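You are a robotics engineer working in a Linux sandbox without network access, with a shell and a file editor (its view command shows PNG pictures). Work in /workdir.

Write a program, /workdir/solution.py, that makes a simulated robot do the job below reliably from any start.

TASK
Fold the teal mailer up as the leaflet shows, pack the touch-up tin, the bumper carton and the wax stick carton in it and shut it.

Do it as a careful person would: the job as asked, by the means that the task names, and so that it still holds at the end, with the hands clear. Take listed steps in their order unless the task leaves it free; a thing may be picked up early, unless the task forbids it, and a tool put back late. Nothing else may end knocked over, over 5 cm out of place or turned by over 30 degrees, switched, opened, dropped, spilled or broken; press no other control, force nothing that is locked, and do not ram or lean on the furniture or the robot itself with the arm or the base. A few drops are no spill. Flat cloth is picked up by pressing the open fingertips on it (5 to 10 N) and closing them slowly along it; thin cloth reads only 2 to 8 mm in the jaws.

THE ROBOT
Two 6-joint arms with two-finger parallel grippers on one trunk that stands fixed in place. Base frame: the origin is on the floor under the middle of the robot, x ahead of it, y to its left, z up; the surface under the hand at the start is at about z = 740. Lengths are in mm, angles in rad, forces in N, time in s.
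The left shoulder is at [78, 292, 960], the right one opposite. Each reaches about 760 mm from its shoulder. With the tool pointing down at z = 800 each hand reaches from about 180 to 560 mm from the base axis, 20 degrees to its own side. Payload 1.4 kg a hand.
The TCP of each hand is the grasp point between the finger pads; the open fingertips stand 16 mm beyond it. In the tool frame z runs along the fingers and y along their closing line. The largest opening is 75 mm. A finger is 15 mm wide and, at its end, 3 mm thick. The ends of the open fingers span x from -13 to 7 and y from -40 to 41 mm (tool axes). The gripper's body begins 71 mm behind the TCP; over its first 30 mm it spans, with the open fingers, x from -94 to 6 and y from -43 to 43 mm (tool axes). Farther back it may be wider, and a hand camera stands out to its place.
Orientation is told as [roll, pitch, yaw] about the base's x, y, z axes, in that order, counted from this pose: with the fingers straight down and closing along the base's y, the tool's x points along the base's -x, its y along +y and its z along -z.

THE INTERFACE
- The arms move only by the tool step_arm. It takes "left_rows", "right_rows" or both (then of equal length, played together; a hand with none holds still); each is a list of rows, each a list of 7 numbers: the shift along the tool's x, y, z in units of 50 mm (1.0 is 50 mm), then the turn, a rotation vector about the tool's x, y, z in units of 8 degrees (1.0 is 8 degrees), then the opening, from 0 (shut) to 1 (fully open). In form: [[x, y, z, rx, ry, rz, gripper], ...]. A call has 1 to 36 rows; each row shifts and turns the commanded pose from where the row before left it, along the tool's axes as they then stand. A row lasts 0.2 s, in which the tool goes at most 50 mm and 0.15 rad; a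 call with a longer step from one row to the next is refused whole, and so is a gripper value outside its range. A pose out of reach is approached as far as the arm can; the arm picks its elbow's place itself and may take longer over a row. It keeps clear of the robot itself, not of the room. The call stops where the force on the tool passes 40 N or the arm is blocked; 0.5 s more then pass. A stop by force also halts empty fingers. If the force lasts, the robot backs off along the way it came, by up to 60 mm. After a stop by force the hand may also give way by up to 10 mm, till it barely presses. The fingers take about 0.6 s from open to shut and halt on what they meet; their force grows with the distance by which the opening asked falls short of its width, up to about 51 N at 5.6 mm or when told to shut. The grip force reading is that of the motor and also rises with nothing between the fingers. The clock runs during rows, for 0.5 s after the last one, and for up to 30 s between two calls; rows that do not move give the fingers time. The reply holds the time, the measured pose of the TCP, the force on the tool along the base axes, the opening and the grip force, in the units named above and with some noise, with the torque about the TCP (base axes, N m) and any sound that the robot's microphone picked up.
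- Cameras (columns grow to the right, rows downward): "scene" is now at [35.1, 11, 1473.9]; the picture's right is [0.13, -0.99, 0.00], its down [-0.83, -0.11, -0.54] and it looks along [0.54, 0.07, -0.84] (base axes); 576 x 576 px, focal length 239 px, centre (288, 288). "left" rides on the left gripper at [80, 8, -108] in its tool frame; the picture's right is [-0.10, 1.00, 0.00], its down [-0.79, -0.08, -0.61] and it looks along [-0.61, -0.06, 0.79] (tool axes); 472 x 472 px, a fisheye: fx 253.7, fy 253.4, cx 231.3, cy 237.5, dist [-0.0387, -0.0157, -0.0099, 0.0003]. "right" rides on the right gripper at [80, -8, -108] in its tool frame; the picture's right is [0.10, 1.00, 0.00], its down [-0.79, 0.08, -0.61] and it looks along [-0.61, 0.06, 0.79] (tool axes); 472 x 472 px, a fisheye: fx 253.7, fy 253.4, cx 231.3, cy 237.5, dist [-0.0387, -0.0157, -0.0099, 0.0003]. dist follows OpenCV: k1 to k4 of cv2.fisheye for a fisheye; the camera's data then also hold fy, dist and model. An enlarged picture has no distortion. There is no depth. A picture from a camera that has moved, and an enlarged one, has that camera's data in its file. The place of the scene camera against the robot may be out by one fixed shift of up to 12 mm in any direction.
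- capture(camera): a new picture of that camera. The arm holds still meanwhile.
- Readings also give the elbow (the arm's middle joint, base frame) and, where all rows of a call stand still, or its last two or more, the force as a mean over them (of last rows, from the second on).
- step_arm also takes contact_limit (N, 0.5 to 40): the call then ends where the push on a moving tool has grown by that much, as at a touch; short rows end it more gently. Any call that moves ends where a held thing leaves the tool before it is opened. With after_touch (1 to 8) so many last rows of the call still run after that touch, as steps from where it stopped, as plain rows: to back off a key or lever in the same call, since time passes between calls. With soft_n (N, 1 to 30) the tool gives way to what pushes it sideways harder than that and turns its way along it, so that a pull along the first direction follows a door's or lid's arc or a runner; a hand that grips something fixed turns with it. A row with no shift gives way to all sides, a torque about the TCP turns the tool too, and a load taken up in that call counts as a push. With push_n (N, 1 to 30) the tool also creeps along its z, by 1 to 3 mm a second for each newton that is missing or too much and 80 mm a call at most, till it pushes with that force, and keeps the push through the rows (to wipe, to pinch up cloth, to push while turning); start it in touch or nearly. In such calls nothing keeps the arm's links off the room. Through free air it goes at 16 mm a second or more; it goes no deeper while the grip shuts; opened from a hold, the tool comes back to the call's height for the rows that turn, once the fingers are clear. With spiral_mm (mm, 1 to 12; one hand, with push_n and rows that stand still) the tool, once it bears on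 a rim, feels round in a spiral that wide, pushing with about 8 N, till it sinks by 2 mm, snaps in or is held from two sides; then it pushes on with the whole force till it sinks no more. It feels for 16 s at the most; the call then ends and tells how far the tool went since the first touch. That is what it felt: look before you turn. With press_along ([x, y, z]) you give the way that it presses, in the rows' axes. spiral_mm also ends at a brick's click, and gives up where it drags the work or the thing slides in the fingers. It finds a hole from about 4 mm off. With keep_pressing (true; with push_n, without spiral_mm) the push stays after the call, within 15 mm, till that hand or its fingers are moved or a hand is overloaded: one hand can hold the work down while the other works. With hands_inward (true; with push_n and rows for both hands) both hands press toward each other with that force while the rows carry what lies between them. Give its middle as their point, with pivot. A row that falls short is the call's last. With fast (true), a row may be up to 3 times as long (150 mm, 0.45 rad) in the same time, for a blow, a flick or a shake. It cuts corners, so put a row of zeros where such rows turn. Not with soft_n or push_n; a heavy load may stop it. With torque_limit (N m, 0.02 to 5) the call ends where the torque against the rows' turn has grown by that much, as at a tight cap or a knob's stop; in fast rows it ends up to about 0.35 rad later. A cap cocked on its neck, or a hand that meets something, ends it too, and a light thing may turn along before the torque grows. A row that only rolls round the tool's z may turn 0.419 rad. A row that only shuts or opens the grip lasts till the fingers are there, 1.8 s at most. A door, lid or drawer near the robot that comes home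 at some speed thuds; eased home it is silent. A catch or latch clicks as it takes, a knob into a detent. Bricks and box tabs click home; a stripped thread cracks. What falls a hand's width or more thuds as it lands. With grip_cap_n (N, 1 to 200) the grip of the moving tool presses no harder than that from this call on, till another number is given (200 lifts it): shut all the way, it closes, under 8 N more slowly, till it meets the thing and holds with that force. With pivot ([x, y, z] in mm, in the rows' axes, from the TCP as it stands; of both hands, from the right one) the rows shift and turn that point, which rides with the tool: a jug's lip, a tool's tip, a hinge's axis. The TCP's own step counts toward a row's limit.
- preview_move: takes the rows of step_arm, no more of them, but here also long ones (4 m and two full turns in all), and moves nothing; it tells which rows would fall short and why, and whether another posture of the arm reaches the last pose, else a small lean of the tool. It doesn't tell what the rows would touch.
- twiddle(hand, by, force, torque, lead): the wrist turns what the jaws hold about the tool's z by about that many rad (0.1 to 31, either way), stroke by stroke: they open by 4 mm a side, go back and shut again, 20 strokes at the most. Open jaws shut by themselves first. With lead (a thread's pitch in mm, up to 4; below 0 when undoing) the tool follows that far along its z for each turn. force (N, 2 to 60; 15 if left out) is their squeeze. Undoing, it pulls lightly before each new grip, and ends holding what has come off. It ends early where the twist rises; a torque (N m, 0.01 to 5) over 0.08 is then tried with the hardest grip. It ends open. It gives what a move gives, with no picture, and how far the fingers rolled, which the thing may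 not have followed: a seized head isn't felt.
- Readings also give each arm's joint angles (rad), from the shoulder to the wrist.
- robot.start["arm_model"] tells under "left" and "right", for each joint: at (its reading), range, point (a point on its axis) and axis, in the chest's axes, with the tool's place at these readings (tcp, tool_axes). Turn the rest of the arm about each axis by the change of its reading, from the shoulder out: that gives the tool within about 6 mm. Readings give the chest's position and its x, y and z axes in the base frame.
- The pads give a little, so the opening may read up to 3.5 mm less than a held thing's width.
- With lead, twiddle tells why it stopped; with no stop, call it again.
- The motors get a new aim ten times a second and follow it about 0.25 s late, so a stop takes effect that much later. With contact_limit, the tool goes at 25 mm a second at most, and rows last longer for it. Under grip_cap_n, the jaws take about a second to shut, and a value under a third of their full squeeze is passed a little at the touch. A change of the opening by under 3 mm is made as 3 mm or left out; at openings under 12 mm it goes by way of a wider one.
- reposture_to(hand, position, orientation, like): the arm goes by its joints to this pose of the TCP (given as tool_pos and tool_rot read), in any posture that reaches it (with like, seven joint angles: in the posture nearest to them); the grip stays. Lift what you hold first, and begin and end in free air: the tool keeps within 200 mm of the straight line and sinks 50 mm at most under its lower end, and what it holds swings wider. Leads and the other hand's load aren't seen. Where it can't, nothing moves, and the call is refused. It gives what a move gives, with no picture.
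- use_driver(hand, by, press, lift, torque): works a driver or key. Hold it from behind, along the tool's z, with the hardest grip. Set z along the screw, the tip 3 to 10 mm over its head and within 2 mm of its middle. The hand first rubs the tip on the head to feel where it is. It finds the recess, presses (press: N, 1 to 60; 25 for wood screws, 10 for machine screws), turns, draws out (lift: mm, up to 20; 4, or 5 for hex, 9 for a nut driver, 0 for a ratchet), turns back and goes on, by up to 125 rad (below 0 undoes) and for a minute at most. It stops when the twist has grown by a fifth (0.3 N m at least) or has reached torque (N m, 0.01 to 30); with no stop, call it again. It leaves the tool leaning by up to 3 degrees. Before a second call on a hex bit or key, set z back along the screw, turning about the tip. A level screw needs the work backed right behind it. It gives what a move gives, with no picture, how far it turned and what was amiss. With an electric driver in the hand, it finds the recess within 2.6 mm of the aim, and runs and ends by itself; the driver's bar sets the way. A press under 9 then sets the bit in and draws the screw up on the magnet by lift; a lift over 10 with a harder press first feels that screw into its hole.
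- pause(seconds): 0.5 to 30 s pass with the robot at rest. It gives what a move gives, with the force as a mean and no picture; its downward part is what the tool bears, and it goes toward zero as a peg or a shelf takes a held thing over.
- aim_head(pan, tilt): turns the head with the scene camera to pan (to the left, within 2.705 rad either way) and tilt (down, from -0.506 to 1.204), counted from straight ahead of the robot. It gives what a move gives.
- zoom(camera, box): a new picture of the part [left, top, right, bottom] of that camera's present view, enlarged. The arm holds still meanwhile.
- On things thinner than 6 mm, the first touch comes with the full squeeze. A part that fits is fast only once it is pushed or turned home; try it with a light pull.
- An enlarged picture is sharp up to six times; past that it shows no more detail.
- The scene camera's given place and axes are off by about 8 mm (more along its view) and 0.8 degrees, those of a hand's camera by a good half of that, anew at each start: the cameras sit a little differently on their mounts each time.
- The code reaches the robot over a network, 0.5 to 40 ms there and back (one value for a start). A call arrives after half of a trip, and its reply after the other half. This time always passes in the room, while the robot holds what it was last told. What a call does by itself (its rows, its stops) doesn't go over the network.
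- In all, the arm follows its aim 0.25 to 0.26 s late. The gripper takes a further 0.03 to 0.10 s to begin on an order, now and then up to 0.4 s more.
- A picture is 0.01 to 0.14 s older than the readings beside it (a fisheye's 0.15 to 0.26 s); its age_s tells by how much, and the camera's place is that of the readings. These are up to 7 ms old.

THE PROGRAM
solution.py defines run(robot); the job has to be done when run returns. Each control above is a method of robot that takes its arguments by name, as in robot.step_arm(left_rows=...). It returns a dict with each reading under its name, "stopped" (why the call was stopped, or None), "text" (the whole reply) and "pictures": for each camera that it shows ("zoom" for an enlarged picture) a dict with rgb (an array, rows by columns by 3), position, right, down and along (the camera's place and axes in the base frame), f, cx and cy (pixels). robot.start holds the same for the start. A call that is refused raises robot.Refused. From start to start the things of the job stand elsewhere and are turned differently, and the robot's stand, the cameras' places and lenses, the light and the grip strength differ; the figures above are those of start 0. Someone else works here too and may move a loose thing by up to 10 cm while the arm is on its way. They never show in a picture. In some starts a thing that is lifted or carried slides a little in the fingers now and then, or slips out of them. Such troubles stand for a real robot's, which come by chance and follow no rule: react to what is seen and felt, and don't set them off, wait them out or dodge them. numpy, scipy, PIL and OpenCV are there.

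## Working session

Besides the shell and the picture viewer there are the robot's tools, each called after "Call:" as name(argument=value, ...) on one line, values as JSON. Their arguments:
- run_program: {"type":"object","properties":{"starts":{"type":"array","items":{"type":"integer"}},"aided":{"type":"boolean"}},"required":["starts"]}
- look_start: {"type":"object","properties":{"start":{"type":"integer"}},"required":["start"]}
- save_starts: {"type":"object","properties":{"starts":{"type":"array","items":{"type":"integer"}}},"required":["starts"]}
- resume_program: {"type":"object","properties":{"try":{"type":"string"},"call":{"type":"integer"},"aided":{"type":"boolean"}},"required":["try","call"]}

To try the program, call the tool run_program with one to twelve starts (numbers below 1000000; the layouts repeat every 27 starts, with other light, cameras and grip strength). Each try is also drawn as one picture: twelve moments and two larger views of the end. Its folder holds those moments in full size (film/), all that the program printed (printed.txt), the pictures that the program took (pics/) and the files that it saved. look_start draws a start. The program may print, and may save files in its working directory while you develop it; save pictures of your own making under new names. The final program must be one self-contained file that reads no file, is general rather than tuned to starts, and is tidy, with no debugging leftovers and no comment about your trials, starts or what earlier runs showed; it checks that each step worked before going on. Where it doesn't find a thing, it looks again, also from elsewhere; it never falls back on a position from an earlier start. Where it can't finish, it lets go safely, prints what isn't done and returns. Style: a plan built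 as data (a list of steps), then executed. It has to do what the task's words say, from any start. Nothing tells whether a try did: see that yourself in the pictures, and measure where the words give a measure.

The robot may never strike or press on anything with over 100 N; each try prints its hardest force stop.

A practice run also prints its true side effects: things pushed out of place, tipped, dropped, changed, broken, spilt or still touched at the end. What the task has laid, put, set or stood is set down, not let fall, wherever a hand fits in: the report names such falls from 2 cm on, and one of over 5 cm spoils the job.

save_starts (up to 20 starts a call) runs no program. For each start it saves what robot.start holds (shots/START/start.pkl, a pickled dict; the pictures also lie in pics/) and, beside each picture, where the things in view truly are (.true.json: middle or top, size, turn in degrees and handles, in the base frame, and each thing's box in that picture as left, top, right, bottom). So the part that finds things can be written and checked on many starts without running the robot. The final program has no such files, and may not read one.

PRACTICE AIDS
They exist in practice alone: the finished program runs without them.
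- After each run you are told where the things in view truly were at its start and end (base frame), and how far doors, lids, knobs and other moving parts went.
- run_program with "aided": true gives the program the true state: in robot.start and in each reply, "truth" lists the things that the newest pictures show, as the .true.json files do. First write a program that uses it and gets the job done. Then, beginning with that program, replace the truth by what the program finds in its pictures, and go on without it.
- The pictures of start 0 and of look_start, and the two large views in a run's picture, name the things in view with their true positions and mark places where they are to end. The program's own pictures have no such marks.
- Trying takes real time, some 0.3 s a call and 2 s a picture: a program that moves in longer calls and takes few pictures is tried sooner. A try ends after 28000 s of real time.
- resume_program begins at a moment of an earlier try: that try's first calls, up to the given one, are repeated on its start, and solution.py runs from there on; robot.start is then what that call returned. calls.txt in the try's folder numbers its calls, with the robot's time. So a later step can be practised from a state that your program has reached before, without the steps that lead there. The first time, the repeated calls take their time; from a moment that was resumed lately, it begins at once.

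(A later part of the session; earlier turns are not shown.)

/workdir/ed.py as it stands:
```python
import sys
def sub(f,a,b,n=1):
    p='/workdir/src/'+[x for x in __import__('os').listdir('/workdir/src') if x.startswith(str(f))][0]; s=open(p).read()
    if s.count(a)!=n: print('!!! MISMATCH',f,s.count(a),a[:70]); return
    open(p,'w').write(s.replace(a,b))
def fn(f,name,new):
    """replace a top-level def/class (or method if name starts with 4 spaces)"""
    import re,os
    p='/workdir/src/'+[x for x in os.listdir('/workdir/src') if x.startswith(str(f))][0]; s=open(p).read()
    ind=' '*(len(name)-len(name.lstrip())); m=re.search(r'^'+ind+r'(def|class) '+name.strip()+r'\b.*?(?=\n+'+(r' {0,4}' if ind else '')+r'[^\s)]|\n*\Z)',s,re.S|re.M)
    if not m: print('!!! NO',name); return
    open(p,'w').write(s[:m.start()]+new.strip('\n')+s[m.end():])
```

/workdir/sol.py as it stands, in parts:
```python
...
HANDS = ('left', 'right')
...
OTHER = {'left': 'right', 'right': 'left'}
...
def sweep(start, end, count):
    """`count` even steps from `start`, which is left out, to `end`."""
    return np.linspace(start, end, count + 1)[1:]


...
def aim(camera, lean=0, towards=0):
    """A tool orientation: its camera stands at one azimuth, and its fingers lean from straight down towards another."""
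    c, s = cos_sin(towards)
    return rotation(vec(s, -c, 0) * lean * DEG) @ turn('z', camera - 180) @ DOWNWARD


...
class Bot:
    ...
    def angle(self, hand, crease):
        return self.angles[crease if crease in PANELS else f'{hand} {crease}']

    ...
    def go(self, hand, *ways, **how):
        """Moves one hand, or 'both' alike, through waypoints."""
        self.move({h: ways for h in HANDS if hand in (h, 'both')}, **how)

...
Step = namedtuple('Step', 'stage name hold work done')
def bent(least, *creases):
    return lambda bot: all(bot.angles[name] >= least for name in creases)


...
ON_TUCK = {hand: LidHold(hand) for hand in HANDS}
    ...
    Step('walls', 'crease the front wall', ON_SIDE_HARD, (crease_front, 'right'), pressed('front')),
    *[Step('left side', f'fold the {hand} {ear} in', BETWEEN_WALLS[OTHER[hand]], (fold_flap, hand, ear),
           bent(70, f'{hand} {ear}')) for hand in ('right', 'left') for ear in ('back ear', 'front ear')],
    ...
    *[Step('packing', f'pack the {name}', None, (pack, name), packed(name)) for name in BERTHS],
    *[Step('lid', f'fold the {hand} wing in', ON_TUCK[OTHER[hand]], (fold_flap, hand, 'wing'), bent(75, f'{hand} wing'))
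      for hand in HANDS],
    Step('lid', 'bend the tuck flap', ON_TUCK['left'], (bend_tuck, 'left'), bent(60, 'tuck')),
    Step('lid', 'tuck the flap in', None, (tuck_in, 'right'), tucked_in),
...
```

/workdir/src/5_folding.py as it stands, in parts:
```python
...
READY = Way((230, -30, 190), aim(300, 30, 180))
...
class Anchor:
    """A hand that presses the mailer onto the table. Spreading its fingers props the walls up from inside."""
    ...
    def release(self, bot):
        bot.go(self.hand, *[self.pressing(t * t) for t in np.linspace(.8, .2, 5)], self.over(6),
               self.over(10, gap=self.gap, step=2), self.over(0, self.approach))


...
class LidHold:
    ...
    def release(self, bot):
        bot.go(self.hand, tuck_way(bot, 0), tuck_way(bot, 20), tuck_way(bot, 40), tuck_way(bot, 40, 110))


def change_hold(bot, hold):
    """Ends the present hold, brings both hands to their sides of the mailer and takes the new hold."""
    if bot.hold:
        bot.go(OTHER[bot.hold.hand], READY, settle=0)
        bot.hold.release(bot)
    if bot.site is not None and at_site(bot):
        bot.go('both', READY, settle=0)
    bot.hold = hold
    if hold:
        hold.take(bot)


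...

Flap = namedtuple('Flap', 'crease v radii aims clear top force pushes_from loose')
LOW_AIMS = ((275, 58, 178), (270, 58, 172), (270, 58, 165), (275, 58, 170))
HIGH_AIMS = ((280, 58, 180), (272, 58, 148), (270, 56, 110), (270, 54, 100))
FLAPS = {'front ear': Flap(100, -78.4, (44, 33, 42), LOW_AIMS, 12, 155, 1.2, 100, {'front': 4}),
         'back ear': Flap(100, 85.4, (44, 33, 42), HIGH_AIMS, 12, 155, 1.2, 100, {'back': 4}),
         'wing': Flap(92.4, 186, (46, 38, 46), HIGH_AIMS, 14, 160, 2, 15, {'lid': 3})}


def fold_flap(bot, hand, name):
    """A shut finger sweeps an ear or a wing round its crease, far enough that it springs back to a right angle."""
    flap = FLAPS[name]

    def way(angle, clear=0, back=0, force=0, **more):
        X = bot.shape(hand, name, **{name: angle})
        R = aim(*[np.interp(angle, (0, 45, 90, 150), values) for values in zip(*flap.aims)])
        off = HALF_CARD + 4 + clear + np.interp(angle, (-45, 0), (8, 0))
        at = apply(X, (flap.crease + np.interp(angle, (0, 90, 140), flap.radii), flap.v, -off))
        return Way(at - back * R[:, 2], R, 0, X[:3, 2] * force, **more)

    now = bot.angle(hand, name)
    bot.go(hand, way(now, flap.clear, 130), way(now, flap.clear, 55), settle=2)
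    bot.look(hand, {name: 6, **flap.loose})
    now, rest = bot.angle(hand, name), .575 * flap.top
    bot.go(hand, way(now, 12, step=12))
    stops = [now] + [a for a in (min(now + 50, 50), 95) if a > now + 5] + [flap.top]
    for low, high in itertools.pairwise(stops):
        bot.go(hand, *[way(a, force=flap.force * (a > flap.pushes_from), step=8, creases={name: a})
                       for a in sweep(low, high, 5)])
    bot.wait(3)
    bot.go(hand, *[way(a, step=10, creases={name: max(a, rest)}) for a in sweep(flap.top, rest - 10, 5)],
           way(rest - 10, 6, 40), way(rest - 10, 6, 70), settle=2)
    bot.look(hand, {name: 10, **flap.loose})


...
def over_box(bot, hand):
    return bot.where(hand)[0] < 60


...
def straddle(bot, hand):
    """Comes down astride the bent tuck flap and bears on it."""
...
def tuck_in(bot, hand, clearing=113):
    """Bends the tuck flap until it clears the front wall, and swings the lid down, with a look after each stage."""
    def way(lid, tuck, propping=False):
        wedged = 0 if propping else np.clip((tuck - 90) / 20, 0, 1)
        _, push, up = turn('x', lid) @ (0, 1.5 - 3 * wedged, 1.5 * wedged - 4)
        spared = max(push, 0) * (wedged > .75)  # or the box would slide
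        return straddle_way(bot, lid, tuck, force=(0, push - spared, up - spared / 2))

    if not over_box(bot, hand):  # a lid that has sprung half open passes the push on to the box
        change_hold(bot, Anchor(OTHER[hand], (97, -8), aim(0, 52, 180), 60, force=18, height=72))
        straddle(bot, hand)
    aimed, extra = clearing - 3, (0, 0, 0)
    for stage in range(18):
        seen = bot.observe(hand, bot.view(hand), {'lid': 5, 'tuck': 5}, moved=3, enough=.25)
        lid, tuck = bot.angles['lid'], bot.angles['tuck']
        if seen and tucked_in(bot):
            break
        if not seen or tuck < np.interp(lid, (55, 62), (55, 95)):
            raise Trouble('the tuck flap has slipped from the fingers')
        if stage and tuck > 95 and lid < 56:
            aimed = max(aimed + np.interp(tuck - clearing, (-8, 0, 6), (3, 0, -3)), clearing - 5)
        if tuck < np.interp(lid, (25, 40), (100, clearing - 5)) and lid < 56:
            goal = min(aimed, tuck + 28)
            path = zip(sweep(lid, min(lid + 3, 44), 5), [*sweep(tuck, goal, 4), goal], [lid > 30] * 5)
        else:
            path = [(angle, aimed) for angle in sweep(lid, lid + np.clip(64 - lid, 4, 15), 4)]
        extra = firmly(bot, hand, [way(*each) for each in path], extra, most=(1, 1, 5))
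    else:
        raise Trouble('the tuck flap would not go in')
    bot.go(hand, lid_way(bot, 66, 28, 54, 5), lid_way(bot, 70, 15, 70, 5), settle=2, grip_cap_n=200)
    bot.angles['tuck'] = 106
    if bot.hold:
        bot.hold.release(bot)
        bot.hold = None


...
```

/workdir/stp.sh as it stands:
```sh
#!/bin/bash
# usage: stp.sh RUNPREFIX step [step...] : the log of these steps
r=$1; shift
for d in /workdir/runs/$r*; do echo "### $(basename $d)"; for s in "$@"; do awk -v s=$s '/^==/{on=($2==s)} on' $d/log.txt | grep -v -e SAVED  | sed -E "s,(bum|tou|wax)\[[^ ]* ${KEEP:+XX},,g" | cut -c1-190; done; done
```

```bash
cd /workdir && cat src/2_mailer.py | head -70; grep -n "SIZES =\|BERTHS =" -A2 src/*.py; sed -n '/^def aim/,/^$/p' src/1_geometry.py; cat src/6_things.py
```

```text
# ---- The mailer ----

Panel = namedtuple('Panel', 'parent crease outward outline')
HALF_CARD = 1.35  # half the card's thickness


def mirrored(outline):
    return [(-u, v) for u, v in outline[::-1]]


def blank():
    """The panels as they lie in the flat blank: each has a point on its crease and the direction from there into it."""
    def both(outline):
        return outline + mirrored(outline)

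    notch = [(6, -116), (10, -120), (11, -125.3)]
    corner = [(88, 276), (86, 285.5), (81, 292.5), (74, 296.5), (66, 298)]
    tabs = [(247.5, -42), (251, -40), (251, -20), (247.5, -18), (247.5, 18), (251, 20), (251, 40), (247.5, 42)]
    curve = [(100, 128.8), (110, 132.6), (120, 138.3), (130, 146.8), (140, 157.5)]
    panels = {
        'base': Panel(None, (0, 0), (0, 1), both([(103.4, -56.4), (103.4, 56.5)])),
        'front': Panel('base', (0, -56.4), (0, -1), [(0, -114.5)] + both(notch + [(100, -125.3), (100, -56.4)])),
        'back': Panel('base', (0, 56.5), (0, 1), both([(100, 56.5), (100, 125.5)])),
        'lid': Panel('back', (0, 125.5), (0, 1), both([(92.4, 125.5), (92.4, 235)])),
        'tuck': Panel('lid', (0, 235), (0, 1), both([(88, 235)] + corner)),
    }
    right_side = (
        ('front ear', 'front', [(100, -123.5), (129, -121.5), (153, -107), (153, -64), (149.5, -60.3), (100, -60.3)]),
        ('back ear', 'back', [(100, 60.3), (149.5, 60.3), (153, 64), (153, 107), (129, 121.5), (100, 123.5)]),
        ('outer', 'base', [(103.4, -57), (110, -58), (172.2, -58), (172.2, 58), (110, 58), (103.4, 57)]),
        ('top', 'outer', [(172.2, -56), (179.2, -54), (179.2, 54), (172.2, 56)]),
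        ('inner', 'top', [(179.2, -54), (247.5, -51), *tabs, (247.5, 51), (179.2, 54)]),
        ('wing', 'lid', [(92.4, 128), *curve, (152.5, 174), (152.5, 207.5), (92.4, 229)]),
    )
    for hand, side in SIDE.items():
        for name, parent, outline in right_side:
            panels[f'{hand} {name}'] = Panel(parent if parent in panels else f'{hand} {parent}',
                                             (side * outline[0][0], 0), (side, 0),
                                             outline if side > 0 else mirrored(outline))
    return panels


PANELS = blank()
CREASES = list(PANELS)[1:]  # a crease has the name of the panel beyond it
CORNERS = {name: np.array([(u, v, 0) for u, v in panel.outline], float) for name, panel in PANELS.items()}
OUTLINE = np.vstack(list(CORNERS.values()))
SLOTS = [np.array([(95, 18), (100, 18), (100, 42), (95, 42)]) * (su, sv) for su in (1, -1) for sv in (1, -1)]


def sided(hand, values):
    """Completes names such as 'wing' with the hand's side."""
    return {name if name in PANELS else f'{hand} {name}': x for name, x in values.items()}


def crease_axis(name):
    u, v = PANELS[name].outward
    return vec(v, -u, 0)


def fold(angles):
    """For each panel, the pose that takes its points from the flat blank into the folded mailer."""
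    poses = {'base': pose(p=(0, 0, HALF_CARD))}
    for name in CREASES:
        R, point = rotation(crease_axis(name) * angles.get(name, 0) * DEG), vec(*PANELS[name].crease, 0)
        poses[name] = poses[PANELS[name].parent] @ pose(R, point - R @ point)
    return poses


def hangs_on(name, crease):
    return name == crease or name != 'base' and hangs_on(PANELS[name].parent, crease)
src/3_vision.py:261:SIZES = {'tin': (54, 54, 22), 'wax stick carton': (80, 28, 19), 'bumper carton': (70, 45, 20)}
src/3_vision.py-262-FAN = np.array([cos_sin(angle) for angle in np.arange(0, 360, 11.25)]).T
src/3_vision.py-263-
--
src/6_things.py:362:BERTHS = {'tin': (-53, 12), 'bumper carton': (9, 0), 'wax stick carton': (64, 12)}  # u in the box, and the hand's roll
src/6_things.py-363-
src/6_things.py-364-
def aim(camera, lean=0, towards=0):
    """A tool orientation: its camera stands at one azimuth, and its fingers lean from straight down towards another."""
    c, s = cos_sin(towards)
    return rotation(vec(s, -c, 0) * lean * DEG) @ turn('z', camera - 180) @ DOWNWARD

# ---- Looking over the table ----

def survey(bot, attempt):
    """Looks over the table from the head; each further attempt holds the arms elsewhere and turns the head."""
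    bot.go('both', (ASIDE, Way((330, 300, 330), aim(270, 45, 90)))[attempt % 2], frame=DESK, settle=3)
    if attempt:
        bot.take(bot.robot.aim_head(pan=(0, -.3, .3)[attempt % 3], tilt=1))
    return bot.head_view(vec(450, 0, TABLE), 220 if attempt else 190)


def loose_creases(bot):
    """The creases of the parts that have been worked on or raised, unless a latched side wall holds them fast."""
    moved = [name for name in CREASES if abs(bot.angles[name]) > 1 or name.endswith('wing') and not lies_flat(bot)]
    return [name for name in CREASES if name not in bot.fast() and any(hangs_on(other, name) for other in moved)]


def locate_mailer(bot, disturbed):
    """Finds the mailer from the head and then from both hands; gives the head's view."""
    loose, known = dict.fromkeys(loose_creases(bot) if disturbed else (), 6), dict(bot.angles)
    sides = [name for name in loose if name.endswith('outer')]
    variants = [posture for name in sides for posture in postures(name, fine=False)]
    for attempt in range(3):
        head = survey(bot, attempt)
        rough = search(head, bot.angles, bot.mailer, 200, 180 if lies_flat(bot) else 60, variants)
        if rough is None:
            continue
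        bot.place(bot.mailer if bot.mailer is not None and close(bot.mailer, rough, 30, 8) else rough)
        x, y = np.clip(bot.mailer[0, 3] - 70, 260, 380), bot.mailer[1, 3]
        bot.move({hand: [Way((max(200 - SIDE[hand] * y, 140), x, 180), aim(320, 8, 140), OPEN)] for hand in HANDS},
                 frame=DESK, settle=3)
        for creases in (sides, list(loose)):
            views = {hand: bot.view(hand) for hand in HANDS}
            bot.angles = rescan([head, *views.values()], bot.mailer, bot.angles, creases)
            found = [bot.observe(hand, view, loose, start=search(view, bot.angles, bot.mailer, 80, 15))
                     for hand, view in views.items()]
            bot.align_head(head)
        if all(found):
            return head
        bot.angles = dict(known)
    raise Trouble('the mailer is not to be seen')


def locate(bot, disturbed=False):
    """Finds the mailer, the leaflet and the things, wherever they are."""
    view = locate_mailer(bot, disturbed)
    if bot.near_limit is None:
        reach = apply(bot.mailer, OUTLINE)[:, 0]
        bot.near_limit, bot.far_limit = reach.min(), max(find_leaflet(view) or 0, reach.max() + 10)
    bot.items = {}
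    if len(bot.latched) == 2 and bot.angles['lid'] < 15 and bot.angles['tuck'] < 15:
        look_into_box(bot)
    for attempt in range(1, 4):
        missing = SIZES.keys() - bot.packed - bot.items.keys()
        bot.items.update({name: X for name in missing if (X := find_item(view, name)) is not None})
        if missing <= bot.items.keys():
            break
        view = survey(bot, attempt)


# ---- Sliding the blank ----

SHOULDER = {hand: vec(60, -300 * SIDE[hand]) for hand in HANDS}
SIDE_SPOTS = [(u, v) for u in (200, 220) for v in (-25, 0, 25)]
FLAT_SPOTS = [*itertools.product((40, 85, 130, 160, 200, 225), (-30, 0, 30)), (120, 185), (125, 90), (125, -85),
              *itertools.product((30, 70), (-95, 90, 150, 200, 260))]
WELL_ON_CARD = cv2.erode(AREAS.max(0), np.ones((17, 17))) > 0


def lies_flat(bot):
    return bot.angles['back'] < 8 and bot.angles['front'] < 8


def route(bot, goal):
    """The poses through which the blank slides to a goal without touching the leaflet."""
    start = bot.mailer
    count = math.ceil(max(norm(goal[:2, 3] - start[:2, 3]) / 20, abs(wrap(yaw_of(goal) - yaw_of(start))) / 5, 2))
    poses = [blend(start, goal, t) for t in np.linspace(0, 1, count + 1)]
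    for X in poses[1:-1] if lies_flat(bot) else ():
        X[0, 3] -= max(apply(X, OUTLINE)[:, 0].max() - bot.far_limit + 10, 0)
    return poses


def drag_spots(bot, poses):
    """Two points of the card on which the hands can bear all along the way, even if they slip; or None."""
    spots = np.array([(u * side, v, 0) for side in (1, -1) for u, v in (FLAT_SPOTS if lies_flat(bot) else SIDE_SPOTS)])
    tracks = np.array([apply(X, spots) for X in poses])
    slipped = spots + .3 * (tracks[-1] - tracks[0]) @ poses[-1][:3, :3]
    usable = WELL_ON_CARD[cell(slipped)] & (tracks[..., 0] > np.clip(bot.near_limit + 10, 270, 315)).all(0)
    cost = {}
    for hand in HANDS:
        reach = norm(tracks[..., :2] - SHOULDER[hand], axis=2)
        cost[hand] = np.where(usable & ((reach > 230) & (reach < 460)).all(0),
                              norm(tracks[..., :2] - (370, -150 * SIDE[hand]), axis=2).max(0), np.inf)
    apart = (tracks[:, :, None, 1] - tracks[:, None, :, 1]).min(0) > 260
    total = np.where(apart, cost['left'][:, None] + cost['right'], np.inf)
    best = np.unravel_index(total.argmin(), total.shape)
    return dict(zip(HANDS, spots[list(best)])) if total[best] < np.inf else None


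def drag(bot, poses, spots):
    """Two fingertips bear on the card and slide it through some poses."""
    def point(hand, X):
        return apply(inv(DESK) @ X, spots[hand]) * mirror(hand)

    def way(hand, X, height, force=(0, 0, 0), step=25):
        lean = 15 if bot.angles['back'] > 60 else 0  # away from the wings of an upright lid
        return Way(point(hand, X) + (0, 0, height), aim(315, lean, 180), 0, force, step=step)

    def pull(hand, X, Y):
        shift = point(hand, Y) - point(hand, X)
        return 2.5 * shift / max(norm(shift), 2) + press

    def move(path, settle=2):
        bot.move({hand: path(hand) for hand in HANDS}, frame=DESK, settle=settle)

    press, end = vec(0, 0, -6), poses[-1]
    move(lambda h: [way(h, bot.mailer, 70), way(h, bot.mailer, 35)])
    for hand in HANDS:
        bot.look(hand)
    move(lambda h: [way(h, bot.mailer, 8, step=10), way(h, bot.mailer, 2, press, 3)], settle=1)
    move(lambda h: [way(h, Y, 2, pull(h, X, Y), 8) for X, Y in itertools.pairwise(poses)])
    forces = {hand: pull(hand, *poses[-2:]) for hand in HANDS}
    for _ in range(4):
        lag = {hand: -bot.miss(hand, DESK) * (1, 1, 0) for hand in HANDS}
        if max(map(norm, lag.values())) < 3.5:
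            break
        forces = {hand: np.clip(forces[hand] + .15 * lag[hand], -6, 6) for hand in HANDS}
        move(lambda h: [way(h, end, 2, forces[h])])
    move(lambda h: [way(h, end, 2, press), way(h, end, 3), way(h, end, 12), way(h, end, 70)])
    bot.mailer, view = end, bot.view('left')
    travel = np.mean([norm(point(hand, end) - point(hand, poses[0])) for hand in HANDS])
    bot.observe('left', view, moved=3 + travel / 8, start=search(view, bot.angles, end, 80, 15))
    bot.look('right')


def slide_to(bot, goal):
    """Brings the blank to a place, in short hauls."""
    bot.site = goal
    for haul in range(16):
        if close(bot.mailer, goal, 7 + haul / 2, 2 + haul / 4):
            return
        poses = route(bot, goal)[:7]
        while (spots := drag_spots(bot, poses)) is None:
            if len(poses) < 3:
                raise Trouble('the hands find no hold on the card')
            poses.pop()
        drag(bot, poses, spots)
    raise Trouble('the card does not follow the fingers')


def carry_back(bot):
    """Takes the mailer by its standing front wall and slides it back to its place."""
    def way(height, gap=None, **more):
        return Way((20, -56.4 - 20 * cos_sin(bot.angles['front'])[0], height), aim(0, 17, 180), gap, **more)

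    hand = 'left' if 'left' in bot.latched else 'right'
    for _ in range(4):
        if close(bot.mailer, bot.site, 10, 3):
            return
        bot.go(hand, READY, way(170, 44), way(100), settle=2)
        bot.look(hand, {'front': 4})
        bot.go(hand, way(85), way(28, step=10), trim=1)
        bot.go(hand, way(28, 0), settle=6, grip_cap_n=12)
        if bot.arms[hand].gap < .5:
            raise Trouble('the front wall is not between the fingers')
        bot.go(hand, way(28, step=6), frame=bot.site, settle=2, trim=2)
        bot.go(hand, way(28, 30), frame=bot.site, settle=3, grip_cap_n=200)
        bot.go(hand, way(100, step=12), way(130, 44), frame=bot.site, settle=2)
        bot.mailer, view = bot.site, bot.view(hand)
        bot.observe(hand, view, {'front': 4}, moved=8, start=search(view, bot.angles, bot.site, 80, 15))
    raise Trouble('the card does not follow the fingers')


# ---- Moving the tin and the cartons ----

WORK_ZONE = np.array([(x, y * side) for side in (1, -1) for x, y in ((150, 385), (440, 385), (560, 215), (640, 110))])
Grasp = namedtuple('Grasp', 'hand name frame lean')
PACK_LEAN = 31


def intrusion(point, zones):
    """How far a thing at this point comes into the room round any of the zones."""
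    hulls = [cv2.convexHull(zone[:, :2].astype(np.float32)) for zone in zones]
    return max([cv2.pointPolygonTest(hull, (float(point[0]), float(point[1])), True) + 60 for hull in hulls] + [0])


def hand_for(bot, name):
    return 'left' if bot.items[name][1, 3] > (-60 if name == 'tin' else 60) else 'right'


def bearing(hand, point):
    return math.atan2(*(point[:2] - SHOULDER[hand])[::-1]) / DEG


def facing(point, azimuth):
    """A frame on the table whose v axis has this azimuth."""
    return flat(*point[:2], azimuth - 90)


def item_way(height, lean, gap=None, back=0, camera=270, **more):
    """A hand over the thing at a frame's origin, leaning along the frame's v axis."""
    return Way((0, 4 - back, height), aim(camera, lean, 90), gap, **more)


def fits(bot, hand, frame, lean, height=5, camera=270):
    """Whether a hand can come down at a frame, clear of the robot and of the standing mailer."""
    for z in (height, 75):
        corners = bot.arms[hand].parts_at(item_way(z, lean, back=z / 4, camera=camera), frame)
        if corners is None or not lies_flat(bot) and (
                np.abs(apply(inv(bot.mailer), corners) - (0, 20, 150)) < (175, 100, 180)).all(1).any():
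            return False
    return True


def grasp_for(bot, name, leans=(30, 15, 0, 42, -15)):
    """A way to take a thing by its width, or None."""
    hand, X = hand_for(bot, name), bot.items[name]
    radial = bearing(hand, X[:2, 3])
    turns = (0, 25, -25, 50, -50) if name == 'tin' else sorted(wrap(yaw_of(X) - radial + vec(0, 180)), key=abs)
    grasps = (Grasp(hand, name, facing(X[:2, 3], radial + t), lean) for lean in leans for t in turns if abs(t) < 105)
    return next((grasp for grasp in grasps if fits(bot, hand, grasp.frame, grasp.lean)), None)


def glance(bot, hand, name, frame, way):
    """Looks at a thing from over the place where it was last seen; false if it has moved from there."""
    bot.go(hand, way, frame=frame, settle=3)
    before, found = bot.items[name], find_item(bot.view(hand), name, bot.items[name])
    if found is None:
        raise Trouble(f'the {name} is gone from its place')
    bot.items[name] = found
    return norm(found[:2, 3] - before[:2, 3]) < 35


def check_grip(bot):
    hand, name, _, _ = bot.carried
    if not 12 < bot.arms[hand].gap < SIZES[name][1] + 6:
        bot.carried = None
        raise Trouble(f'the {name} is not in the fingers')


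def pick(bot, grasp):
    """Takes a thing and lifts it a little; false if it does not lie as the grasp supposes."""
    hand, name, frame, lean = grasp
    bot.go(hand, item_way(130, lean, OPEN, 50), frame=frame, settle=0)
    for height in (75, 38):
        stayed = glance(bot, hand, name, frame, item_way(height, lean, OPEN, height / 4))
        twist = 0 if name == 'tin' else (yaw_of(bot.items[name]) - yaw_of(frame)) % 180 - 90
        if not stayed or abs(twist) > 20:
            return False
        frame = flat(*bot.items[name][:2, 3], yaw_of(frame) + twist)
    bot.go(hand, item_way(30, lean, min(SIZES[name][1] + 26, OPEN), step=10), item_way(5, lean, step=8),
           frame=frame, settle=2, trim=1)
    bot.go(hand, item_way(5, lean, 0), frame=frame, settle=7, grip_cap_n=25)
    bot.carried = grasp._replace(frame=frame)
    bot.go(hand, item_way(45, lean, step=10), frame=frame, settle=2)
    check_grip(bot)
    return True


def set_down(bot, frame):
    """Sets the carried thing on the table."""
    hand, name, _, lean = bot.carried
    bot.go(hand, item_way(45, lean, step=18), frame=frame, settle=0)
    check_grip(bot)
    bot.go(hand, item_way(4, lean, step=6), frame=frame, settle=2)
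    bot.go(hand, item_way(4, lean, min(SIZES[name][1] + 20, OPEN)), frame=frame, settle=3, grip_cap_n=200)
    bot.carried, bot.items[name] = None, frame @ pose(turn('z', 90))
    bot.go(hand, item_way(40, lean, back=10, step=12), frame=frame, settle=0)


def free_spot(bot, hand, name, zones, lean, towed=False):
    """The nearest place on the table that is out of the way and within reach."""
    start, others = bot.items[name][:2, 3], [X[:2, 3] for other, X in bot.items.items() if other != name]
    zones = zones + [apply(bot.mailer, OUTLINE)]

    def cost(spot):
        room = min([norm(start + (spot - start) * t - other) * (1 if t == 1 else 1.4 if towed else 9)
                    for other in others for t in sweep(0, 1, 4)], default=999)
        stretch = max(norm(spot - SHOULDER[hand]) - (460 if towed else 520), 0) * (25 if towed else 3)
        return norm(spot - start) + 20 * intrusion(spot, zones) + 40 * max(110 - room, 0) + stretch

    farthest = int(min(bot.far_limit - 65, 600))
    spots = [vec(x, -SIDE[hand] * y) for x in range(370, farthest, 20) for y in range(260, 461, 20)]
    for spot in sorted(spots, key=cost):
        if fits(bot, hand, frame := facing(spot, bearing(hand, spot)), lean):
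            return frame
    raise Trouble(f'there is no free place for the {name}')


def rub(bot, hand, top, start, end, ways):
    """A fingertip comes down on a thing of height `top` and slides it from one frame to another.

    `ways` gives the hand's waypoint at the start and at the end, for a height and further options.
    """
    first, last = ways
    shift = end[:3, 3] - start[:3, 3]
    pull = 2 * shift / max(norm(shift), 1) + (0, 0, -6)
    bot.go(hand, first(top + 15), first(top + 5, step=5), first(top, force=(0, 0, -6), step=2), frame=start, settle=2)
    bot.go(hand, first(top, force=pull @ start[:3, :3] * mirror(hand)), frame=start, settle=0)
    bot.go(hand, last(top, force=pull @ end[:3, :3] * mirror(hand), step=10), last(top + 1), last(top + 25), frame=end)


def tow(bot, hand, name, zones):
    """Draws a thing that is too far off for a grasp nearer, under a fingertip; the camera is turned aside."""
    def leaning(angle):
        return lambda height, back=4, **more: item_way(height, angle, 0, back, camera=0, **more)

    top, azimuth = SIZES[name][2], bearing(hand, bot.items[name][:2, 3])
    frame, spot = facing(bot.items[name][:2, 3], azimuth), free_spot(bot, hand, name, zones, 30, towed=True)
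    far = leaning(next((a for a in (30, 40, 48) if fits(bot, hand, frame, a, top, camera=0)), 55))
    bot.go(hand, far(140, 110), frame=frame, settle=0)
    while not glance(bot, hand, name, frame, far(90, 60)):
        frame = facing(bot.items[name][:2, 3], azimuth)
    frame = facing(bot.items[name][:2, 3], azimuth)
    rub(bot, hand, top, frame, spot, (far, leaning(30)))
    bot.items[name] = spot @ inv(frame) @ bot.items[name]
    return spot


def put_aside(bot, name, zones):
    """Moves a thing to a free place outside the zones."""
    hand, grasp = hand_for(bot, name), grasp_for(bot, name)
    if grasp is None:
        spot, lean = tow(bot, hand, name, zones), 30
    else:
        spot, lean = free_spot(bot, hand, name, zones, grasp.lean), grasp.lean
        if not pick(bot, grasp):
            return
        set_down(bot, spot)
    glance(bot, hand, name, spot, item_way(75, lean, OPEN, 19))
    bot.go(hand, item_way(130, lean, back=50), frame=spot, settle=0)


def clear(bot, zones, fetch=False):
    """Moves whatever lies in the zones out of them and, with `fetch`, brings near what is out of reach."""
    for moves in range(9):
        depth = {name: intrusion(X[:2, 3], zones) for name, X in bot.items.items()}
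        names = [name for name in depth if depth[name] > 15 or fetch and grasp_for(bot, name) is None]
        if not names:
            return locate(bot) if moves else None
        name = max(names, key=depth.get)
        bot.go(OTHER[hand_for(bot, name)], ASIDE, frame=DESK, settle=0)
        put_aside(bot, name, zones + [WORK_ZONE])
    raise Trouble(f'the {name} stays in the way')


def square_up(bot):
    """Lays the flat blank square to the robot, between the table's edge and the leaflet, with free room round it."""
    goal = flat(max(min(np.clip(bot.near_limit + 28, 305, 328), bot.far_limit - 322), 285), 0, -90)
    clear(bot, [apply(X, OUTLINE) for X in route(bot, goal)[1:]])
    slide_to(bot, goal)
    clear(bot, [WORK_ZONE], fetch=True)


def make_space(bot):
    """Slides the blank away from the robot, now that its lid is off the table."""
    slide_to(bot, flat(np.clip(bot.far_limit - 205, 400, 406), 0, -90))


# ---- Packing ----

BERTHS = {'tin': (-53, 12), 'bumper carton': (9, 0), 'wax stick carton': (64, 12)}  # u in the box, and the hand's roll


def look_into_box(bot):
    """Notes which things lie in the box, and gives the points of them that show."""
    view = bot.head_view(apply(bot.mailer, (0, 0, 40)), 60)
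    bot.align_head(view)
    found = {name: points for name in SIZES if (points := find_in_box(view, bot.mailer, name)) is not None}
    bot.packed = set(found)
    return found


def put_in(bot, name):
    """Sets a thing down on the floor of the box; the hand rolls away from the nearer side wall."""
    for _ in range(5):
        if name not in bot.items:
            raise Trouble(f'the {name} is not to be seen')
        grasp = grasp_for(bot, name, (PACK_LEAN,))
        if grasp is None:
            put_aside(bot, name, [])
        elif pick(bot, grasp):
            break
    else:
        raise Trouble(f'the {name} cannot be taken')
    hand, width = grasp.hand, SIZES[name][1]
    u, roll = BERTHS[name][0] * SIDE[hand], BERTHS[name][1]
    level = aim(270, PACK_LEAN, 90)
    R, (c, s) = turn('y', -np.sign(u) * roll) @ level, cos_sin(roll)

    def way(height, gap=None, step=25):
        return Way((u - np.sign(u) * height * s / c, 7, 6 + width / 2 * s + height), R, gap, step=step)

    bot.go(hand, Way((215, -20, 45), level, step=18), settle=0)
    check_grip(bot)
    bot.go(hand, Way((190, -20, 100), level), Way((.7 * u, 0, 100), R, step=18), settle=3)
    check_grip(bot)
    bot.look(hand)
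    bot.go(hand, way(80), way(28, step=10), trim=1)
    bot.go(hand, way(0, step=6), settle=2)
    bot.go(hand, way(0, width + 9), settle=3, grip_cap_n=200)
    bot.carried = None
    del bot.items[name]
    bot.go(hand, way(30, step=10), way(90), READY, settle=2)


def pack(bot, name):
    """Puts a thing into the box and sees that it leaves room along the side walls for the lid's wings."""
    change_hold(bot, None)
    if name not in bot.packed:
        put_in(bot, name)
    for _ in range(3):
        points = look_into_box(bot).get(name)
        if points is None:
            raise Trouble(f'the {name} is not in the box')
        excess = max(points[:, 0].max() - 84, 0) + min(points[:, 0].min() + 84, 0)
        if abs(excess) < 4:
            return
        hand, (u, v) = 'right' if excess > 0 else 'left', points.mean(0)
        start, end = (bot.mailer @ pose(p=(x, v, 0)) for x in (u, u - excess - 4 * np.sign(excess)))

        def way(height, **more):
            return Way((0, 0, height), turn('y', -12) @ aim(270, PACK_LEAN, 90), 0, **more)

        bot.go(hand, way(110), frame=start)
        rub(bot, hand, SIZES[name][2] + 2 * HALF_CARD, start, end, (way, way))
        bot.go(hand, way(110), frame=end)
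        bot.go(hand, READY)
```

```bash
cd /workdir && cat /tmp/pk.py | head -40; python3 /tmp/pk.py 138 132; for r in 138 132; do for d in runs/${r}_*; do echo -n "$(basename $d): "; awk '/^==/{on=($2==25||$2==26||($2==24&&0))} on' $d/log.txt | grep -v ' see ' | grep -oE '[lr]w=[0-9]+' | tr '\n' ' '; echo; done; done
```

```text
import sys,glob,re,numpy as np
rows=[]
for d in sorted(sum([glob.glob(f'/workdir/runs/{p}_*') for p in sys.argv[1:]],[])):
    A={}; ok=False
    for l in open(d+'/log.txt'):
        if l.startswith('== 24'): ok=True; break
        if l.startswith('[') and ' find ' not in l:
            for k,x,y,z,a,t in re.findall(r'(bum|tou|wax)\[(\d+),(-?\d+),(\d+)\](-?\d+)(?:t(\d+))?',l): A[k]=(int(x),int(y),int(z),int(a),int(t or 0))
            if m:=re.search(r' m\[(\d+),(-?\d+)\](-?\d+)',l): M=tuple(map(int,m.groups()))
    if ok:
        c,s=np.cos(np.radians(M[2])),np.sin(np.radians(M[2])); r=[]
        for k in('tou','bum','wax'):
            x,y,z,a,t=A[k]; dx,dy=x-M[0],y-M[1]; r+=[dx*c+dy*s,-dx*s+dy*c,z,(a-M[2])%180-90,t]
        rows.append(r)
R=np.array(rows); np.set_printoptions(precision=0,suppress=True,linewidth=150); print(len(R)); print('tin u v z yaw tilt | bumper | wax')
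for p in(0,10,50,90,100): print(p,np.percentile(R,p,axis=0))
23
tin u v z yaw tilt | bumper | wax
0 [-56.  -7. 754. -83.   0.   5.  -4. 753.  -1.   0.  63. -36. 749. -89.   0.]
10 [-55.  -3. 754. -64.   0.   7.  -3. 753.  -1.   0.  64.  -1. 749. -72.   0.]
50 [-53.   2. 754.  -4.   0.   9.   1. 753.   0.   0. 234.   8. 752.   0.   0.]
90 [-51.   6. 754.  45.   0.  11.   4. 753.   1.   0. 431. 216. 752.   4.   0.]
100 [-50.   8. 754.  59.   0.  12.   7. 753.   2.   0. 485. 263. 754.  74.  90.]
138_start100: lw=54 lw=97 lw=164 lw=94 rw=48 rw=96 rw=166 rw=96 
138_start101: lw=48 lw=91 lw=168 lw=96 rw=49 rw=99 rw=169 rw=97 
138_start102: lw=50 lw=100 lw=169 lw=97 rw=54 rw=102 rw=166 rw=96 
138_start103: lw=52 lw=96 lw=166 lw=95 rw=52 rw=100 rw=168 rw=97 
138_start104: lw=49 lw=94 lw=162 lw=93 rw=52 rw=100 rw=163 rw=93 
138_start105: lw=48 lw=95 lw=168 lw=97 rw=48 rw=100 rw=170 rw=97 
138_start106: lw=42 lw=90 lw=168 lw=97 rw=51 rw=100 rw=168 rw=96 
138_start95: lw=44 lw=92 lw=161 lw=92 rw=52 rw=98 rw=165 rw=95 
138_start96: lw=42 lw=96 lw=168 lw=97 rw=53 rw=99 rw=164 rw=94 
138_start97: lw=52 lw=100 lw=169 lw=97 rw=46 rw=94 rw=169 rw=97 
138_start98: lw=52 lw=95 lw=162 lw=93 rw=55 rw=102 rw=166 rw=95 
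138_start99: lw=46 lw=93 lw=165 lw=95 rw=53 rw=99 rw=165 rw=94 
132_start83: rw=48 rw=98 rw=168 rw=96 lw=92 
132_start84: rw=42 rw=95 rw=170 rw=98 
132_start85: rw=51 rw=101 rw=168 rw=97 
132_start86: rw=50 rw=100 rw=165 rw=95 lw=94 
132_start87: rw=53 rw=102 rw=167 rw=96 
132_start88: rw=51 rw=99 rw=169 rw=97 
132_start89: rw=52 rw=100 rw=167 rw=96 
132_start90: rw=48 rw=97 rw=167 rw=96 
132_start91: rw=51 rw=100 rw=166 rw=95 
132_start92: rw=48 rw=99 rw=168 rw=97 lw=95 
132_start93: rw=52 rw=101 rw=166 rw=96 lw=93 
132_start94: 
```

```bash
cd /workdir && cat > /tmp/e.py <<'E'
from ed import *
sub(5, "Flap = namedtuple('Flap', 'crease v radii aims clear top force pushes_from loose')", "Flap = namedtuple('Flap', 'crease v radii aims clear force pushes_from loose')")
sub(5, "LOW_AIMS, 12, 155, 1.2", "LOW_AIMS, 12, 1.2")
sub(5, "HIGH_AIMS, 12, 155, 1.2", "HIGH_AIMS, 12, 1.2")
sub(5, "HIGH_AIMS, 14, 160, 2", "HIGH_AIMS, 14, 2")
sub(5, '''def fold_flap(bot, hand, name):
    """A shut finger sweeps an ear or a wing round its crease, far enough that it springs back to a right angle."""''', '''def fold_flap(bot, hand, name, top):
    """A shut finger sweeps an ear or a wing round its crease to the angle `top`; it springs back to a right angle."""''')
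sub(5, ".575 * flap.top", ".575 * top")
sub(5, "+ [flap.top]", "+ [top]")
sub(5, "sweep(flap.top, rest - 10, 5)", "sweep(top, rest - 10, 5)")
sub(5, '''    if not over_box(bot, hand):  # a lid that has sprung half open passes the push on to the box
        change_hold(bot, Anchor(OTHER[hand], (97, -8), aim(0, 52, 180), 60, force=18, height=72))
        straddle(bot, hand)
    aimed, extra = clearing - 3, (0, 0, 0)
''', '''    if not over_box(bot, hand):
        if bot.angles['lid'] > 25:  # a lid that has sprung half open passes the push on to the box
            change_hold(bot, Anchor(OTHER[hand], (97, -8), aim(0, 58, 180), 60, force=16, height=72))
        straddle(bot, hand)
    aimed, extra, bending = clearing - 3, (0, 0, 0), True
''')
sub(5, '''        if tuck < np.interp(lid, (25, 40), (100, clearing - 5)) and lid < 56:
''', '''        if bending := bending and tuck < np.interp(lid, (25, 40), (100, clearing - 5)) and lid < 56:
''')
sub(5, '''        else:
            path = [(angle, aimed)''', '''        else:
            end_hold(bot)
            path = [(angle, aimed)''')
sub(5, '''    bot.angles['tuck'] = 106
    if bot.hold:
        bot.hold.release(bot)
        bot.hold = None
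''', '''    bot.angles['tuck'] = 106
    end_hold(bot)
''')
sub(5, '''def change_hold(bot, hold):''', '''def end_hold(bot):
    if bot.hold:
        bot.hold.release(bot)
        bot.hold = None


def change_hold(bot, hold):''')
sub(5, '''        bot.go(OTHER[bot.hold.hand], READY, settle=0)
        bot.hold.release(bot)
''', '''        bot.go(OTHER[bot.hold.hand], READY, settle=0)
        end_hold(bot)
''')
sub(5, '''    bot.hold.release(bot)
    bot.hold, bot.angles['front'] = None, rest
''', '''    end_hold(bot)
    bot.angles['front'] = rest
''')
sub(7, "(fold_flap, hand, ear),", "(fold_flap, hand, ear, 155),")
sub(7, '''    *[Step('lid', f'fold the {hand} wing in', ON_TUCK[OTHER[hand]], (fold_flap, hand, 'wing'), bent(75, f'{hand} wing'))
      for hand in HANDS],
''', '''    # The right wing is left leaning in a little: it then keeps the tuck flap from bending too far.
    *[Step('lid', f'fold the {hand} wing in', ON_TUCK[OTHER[hand]], (fold_flap, hand, 'wing', top),
           bent(75, f'{hand} wing')) for hand, top in (('left', 160), ('right', 168))],
''')
sub(6, "'wax stick carton': (64, 12)}", "'wax stick carton': (62, 12)}")
E
PYTHONPATH=/workdir python3 /tmp/e.py; ./stp.sh 138_start102 1 | head -70; KEEP=1 ./stp.sh 138_start102 24 | head -40
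```

```text
### 138_start102
== 1 lay the blank square
[9] drag:17  | l [179,407,34] e[-2,-2,-1] g0 | r [81,457,34] e[0,-4,-1] g0
[10] see l drag:19 248 0.99  [ 0.9  3.1 -0.3]
[11] see r drag:19 207 0.97  [-1.9 -1.5 -3.4]
[12] drag:20  | l [182,406,3] e[1,-4,1] g0 | r [83,456,2] e[2,-4,0] g0
[13] drag:21 m[348,9]-80 | l [140,349,4] e[1,4,2] g0 | r [122,307,2] e[-2,5,0] g0
[14] drag:28  | l [140,349,4] e[1,3,2] g0 | r [122,306,2] e[-2,4,0] g0
[15] drag:28 m[344,7]-81 | l [137,346,4] e[-2,0,2] g0 | r [124,299,2] e[0,-2,0] g0
[16] drag:29  | l [139,348,72] e[0,3,2] g0 | r [123,302,71] e[-1,1,1] g0
[17] see l drag:32 257 0.99  [-1.9 -9.1 -1.2]
[18] see r drag:33 237 0.95  [ 2.3 -2.  -0.3]
[19] drag:17  | l [177,350,33] e[5,0,-2] g0 | r [145,405,32] e[2,1,-3] g0
[20] see l drag:19 238 0.97  [-0.  -1.5  1.1]
[21] see r drag:19 228 0.95  [-3.   0.2  1. ]
[22] drag:20  | l [175,351,3] e[4,-1,1] g0 | r [146,401,2] e[1,-4,0] g0
[23] drag:21 m[317,-3]-86 | l [162,337,4] e[2,2,2] g0 | r [157,339,3] e[-3,4,1] g0
[24] drag:28  | l [161,337,4] e[1,2,2] g0 | r [158,338,3] e[-2,3,1] g0
[25] drag:28 m[315,-3]-86 | l [161,336,4] e[1,1,2] g0 | r [158,336,3] e[-2,1,1] g0
[26] drag:29  | l [160,338,73] e[0,3,3] g0 | r [159,336,71] e[-1,1,1] g0
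[27] see l drag:32 262 0.99  [ 0.4 -0.7 -0.9]
[28] see r drag:33 285 0.99  [ 2.6 -2.8 -0.2]
[29] drag:17  | l [133,400,32] e[2,2,-3] g0 | r [159,358,33] e[1,-2,-2] g0
[30] see l drag:19 161 0.88  [ 0.5 -0.8  0.8]
[31] see r drag:19 250 0.95  [-1.1 -0.5  0.5]
[32] drag:20  | l [133,398,3] e[4,-1,1] g0 | r [160,355,2] e[1,-6,0] g0
[33] drag:21 m[309,-2]-89 | l [127,395,4] e[2,0,2] g0 | r [157,336,3] e[-3,1,1] g0
[34] drag:29  | l [126,396,71] e[1,1,1] g0 | r [158,333,73] e[-2,-2,3] g0
[35] see l drag:32 281 0.98  [-1.4 -0.9 -1.2]
[36] see r drag:33 289 0.99  [ 1.4 -3.  -0.1]
[37] clear:8  | r [431,212,209] e[1,2,-1] g0
[38] pick:3  | l [327,441,128] e[2,-2,-2] g75
[39] glance:2  | l [327,475,73] e[1,2,-2] g75
[40] find tin (array([495.2, 332.3]), -1) [493, 323, 751]144
[41] glance:2  | l [334,492,37] e[2,3,-1] g75
[42] find tin (array([496. , 332.3]), 0) [493, 323, 751]144
[43] pick:10  | l [333,500,6] e[0,0,1] g75
[44] pick:12 | l [333,500,5] e[0,0,0] g52
[45] pick:14 | l [334,498,43] e[1,-2,-2] g52
[46] set_down:3 | l [341,556,46] e[1,2,1] g52
[47] set_down:5 | l [342,552,5] e[2,-2,1] g52
[48] set_down:6  | l [342,553,5] e[2,-1,1] g74
[49] set_down:8  | l [342,542,40] e[2,-2,0] g74
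[50] glance:2  | l [341,531,78] e[2,-4,3] g74
[51] find tin (array([548.2, 341.9]), 0) [546, 332, 751]146
[52] put_aside:11  | l [339,506,133] e[3,2,3] g74
[53] clear:8  | l [431,209,211] e[1,-1,1] g74
[54] tow:8  | r [361,559,136] e[-2,-1,-4] g0
[55] glance:2  | r [368,609,87] e[-2,-1,-3] g0
[56] find wax (array([ 653.1, -382.5]), 97) [647, -384, 749]-83
[57] rub:8 | r [382,645,16] e[-1,-8,-3] g0
[58] rub:9  | r [382,645,16] e[0,-8,-3] g0
!! 59 stopped in row 5 (right hand): FORCE (the readings are from after the stop)
[59] rub:10 | r [388,606,0] e[0,0,0] g0
TROUBLE 1 a hand was held up
RECOVER
[60] withdraw:6  | l [429,205,210] e[0,0,0] g74
[61] withdraw:8  | l [421,188,318] e[0,-2,2] g74
[62] withdraw:8  | r [381,557,101] e[1,0,2] g0
[63] let_go:16  | l [429,206,206] e[-1,-4,-4] g74
[65] let_go:16  | r [428,208,216] e[-2,-2,6] g0
[67] survey:2  | l [430,209,208] e[0,-1,-2] g74 | r [430,210,214] e[0,0,4] g0
[70] locate_mailer:12  | l [199,261,181] e[-1,1,1] g74 | r [199,259,180] e[-1,-1,0] g75
[72] see l locate_mailer:17 249 0.99  [ 1.  -1.9  0.6]
[72] see r locate_mailer:17 245 1.0  [ 1.8 -0.6  0.2]
[74] see l locate_mailer:17 249 0.99  [ 0.8 -0.3  0.2]
[74] see r locate_mailer:17 246 1.0  [0.5 0.  0.2]
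[74] find wax (array([ 635.1, -388.3]), 101) [625, -387, 754]-84t90
[74] find tin (array([546.3, 334.8]), -1) [546, 332, 751]146
[74] find bum (array([ 607.4, -277.3]), 152) [600, -279, 750]153
### 138_start102
== 24 pack the wax stick carton
[464] change_hold:6  | l [226,-30,192] e[-4,0,2] g63 | r [231,-30,190] e[1,0,0] g54
[465] tow:8  | r [369,521,134] e[-2,-8,-6] g0
[466] glance:2  | r [377,576,87] e[-1,-3,-3] g0
[467] find wax (array([ 627.4, -383. ]), 96) [625, -387, 754]-84t90
[468] rub:8 wax[629,-387,754]-83t90 | r [381,624,23] e[-2,-4,4] g0
[469] rub:9  | r [381,623,22] e[-2,-4,3] g0
[470] rub:10 wax[606,-390,749]-85t180 | r [382,511,53] e[2,1,9] g0
[471] glance:2  | r [376,492,75] e[-1,-3,0] g75
[472] find wax (array([ 605.8, -387.9]), 96) [606, -390, 749]-85t180
[473] put_aside:11  | r [371,466,134] e[-1,2,4] g75
[474] tow:8  | r [371,499,142] e[0,-2,2] g0
[475] glance:2  | r [380,547,87] e[1,-3,-3] g0
[476] find wax (array([ 606.9, -386.7]), 95) [606, -390, 749]-85t180
[477] rub:8 wax[607,-390,749]-85t180 | r [385,598,14] e[-1,-9,-5] g0
[478] rub:9  | r [386,597,14] e[-1,-10,-5] g0
[479] rub:10 wax[583,-392,754]-85t90 | r [379,512,52] e[-1,2,8] g0
[480] glance:2  | r [376,492,75] e[-1,-3,0] g75
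[481] find wax (array([ 591.5, -390.7]), 97) [583, -392, 754]-85t90
[482] put_aside:11  | r [373,470,135] e[1,5,5] g75
[483] pick:3  | r [342,585,137] e[-2,4,7] g75
[484] glance:2  | r [378,594,80] e[2,4,5] g75
[485] find wax (array([ 589.7, -395. ]), 95) [583, -392, 754]-85t90
[486] glance:2  | r [392,582,31] e[2,-7,-7] g75
[487] find wax (array([ 589.3, -394.5]), -83) [583, -392, 754]-85t90
[489] pick:10  | r [396,586,2] e[-3,-4,-3] g54
[490] pick:12 wax[581,-392,754]-84t90 | r [396,586,2] e[-2,-4,-3] g18
[491] pick:14 wax[581,-392,795]-84t90 | r [396,587,45] e[-2,-2,0] g18
[492] put_in:20 wax[372,-218,796]-2t90 | r [215,-26,45] e[0,-6,0] g18
[493] put_in:22 wax[395,-47,848]-1t102 | r [45,-6,98] e[1,-6,-2] g18
[494] see r put_in:24 253 0.7  [-0.3 -0.1 -0.2]
[496] put_in:25 wax[408,-59,785]-2t102 | r [58,8,36] e[0,1,-1] g18
[497] put_in:26 wax[404,-66,759]-1t103 | r [66,3,9] e[2,-4,0] g18
[498] put_in:27 bum[413,-14,753]179 wax[404,-69,757]-1t90 | r [67,3,8] e[3,-4,-1] g37
[499] put_in:30  | r [229,-33,189] e[-1,-3,-1] g37
[501] inbox tin (877, array([-73, -16]), array([-29,  27]))
[501] inbox wax (827, array([ 57, -28]), array([71, 42]))
[501] inbox bum (3072, array([-12, -28]), array([33, 39]))
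```

```bash
cd /workdir && for d in runs/13[0-8]_* runs/12[0-9]_*; do grep -B2 -A2 'rub:8' $d/log.txt | grep -E 'find|rub:8|rub:10' | sed "s,^,$(basename $d) ," ; done | cut -c1-170 | head -90
```

```text
132_start93 [12] find wax (array([663.8, -60.4]), 137) [651, -54, 749]-43
132_start93 [13] rub:8 wax[653,-54,749]-43 | r [59,663,23] e[-1,-1,4] g0
132_start93 [16] rub:10 m[423,74]-60 wax[528,-430,749]-82 | r [442,537,50] e[2,7,6] g0
138_start102 [56] find wax (array([ 653.1, -382.5]), 97) [647, -384, 749]-83
138_start102 [57] rub:8 wax[649,-384,749]-83 | r [382,645,16] e[-1,-8,-3] g0
138_start102 [467] find wax (array([ 627.4, -383. ]), 96) [625, -387, 754]-84t90
138_start102 [468] rub:8 wax[629,-387,754]-83t90 | r [381,624,23] e[-2,-4,4] g0
138_start102 [470] rub:10 wax[606,-390,749]-85t180 | r [382,511,53] e[2,1,9] g0
138_start102 [476] find wax (array([ 606.9, -386.7]), 95) [606, -390, 749]-85t180
138_start102 [477] rub:8 wax[607,-390,749]-85t180 | r [385,598,14] e[-1,-9,-5] g0
138_start102 [479] rub:10 wax[583,-392,754]-85t90 | r [379,512,52] e[-1,2,8] g0
138_start103 [483] find wax (array([ 592.7, -295.2]), 129) [601, -294, 749]129
138_start103 [484] rub:8  | r [296,586,15] e[1,-7,-4] g0
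138_start103 [486] rub:10 wax[523,-302,749]128 | r [300,512,47] e[0,2,3] g0
138_start97 [72] find wax (array([ 646.7, -252.7]), 67) [641, -254, 749]66
138_start97 [73] rub:8 wax[642,-254,749]66 | r [252,640,17] e[-1,-7,-2] g0
138_start97 [76] rub:10 bum[487,-439,750]-84 wax[370,-441,749]37 | r [441,377,48] e[1,7,4] g0
138_start98 [444] find wax (array([ 624.6, -237.6]), 156) [627, -228, 749]156
138_start98 [445] rub:8 wax[627,-228,749]157 | r [234,625,18] e[-3,1,-1] g0
138_start98 [447] rub:10 wax[511,-291,749]150 | r [297,512,49] e[-3,2,5] g0
120_start66 [12] find wax (array([662.9, -56.1]), -43) [651, -54, 749]-43
120_start66 [13] rub:8 wax[652,-54,749]-43 | r [56,664,21] e[0,1,2] g0
120_start66 [16] rub:10 m[421,73]-60 wax[524,-432,749]-84 | r [441,536,51] e[1,6,7] g0
121_start70 [60] find wax (array([ 649.3, -251.9]), 66) [641, -254, 749]66
121_start70 [61] rub:8  | r [251,645,18] e[-1,-5,-1] g0
121_start70 [64] rub:10 bum[489,-435,750]-88 wax[364,-440,749]36 | r [441,374,49] e[1,4,5] g0
121_start71 [437] find wax (array([ 627.4, -235.9]), -24) [627, -228, 749]156
121_start71 [438] rub:8 wax[627,-228,749]157 | r [237,628,20] e[1,1,1] g0
121_start71 [440] rub:10 wax[608,-238,749]156 | r [297,515,50] e[-3,5,6] g0
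121_start71 [446] find wax (array([ 607.4, -245.3]), 155) [608, -238, 749]156
121_start71 [447] rub:8  | r [245,609,20] e[0,2,1] g0
121_start71 [449] rub:10 wax[591,-246,749]156 | r [297,514,48] e[-3,4,4] g0
122_start75 [59] find wax (array([ 653.1, -387.5]), 97) [647, -384, 749]-83
122_start75 [60] rub:8 wax[648,-384,749]-83 | r [386,649,19] e[-1,-4,0] g0
122_start75 [62] rub:10 wax[487,-417,749]-92 | r [423,494,48] e[3,4,4] g0
122_start76 [442] find wax (array([ 597.4, -295.6]), -51) [601, -294, 749]129
122_start76 [443] rub:8 wax[653,-294,749]128 | r [296,582,2] e[0,-16,-17] g0
122_start76 [445] rub:10  | r [279,516,49] e[-1,6,5] g0
127_start82 [88] find wax (array([ 719.1, -115.3]), 83) [714, -113, 749]85
127_start82 [89] rub:8 wax[717,-112,749]84 | r [115,723,21] e[0,4,2] g0
127_start82 [92] rub:10 wax[366,-411,749]48 | r [422,377,49] e[2,7,5] g0
```

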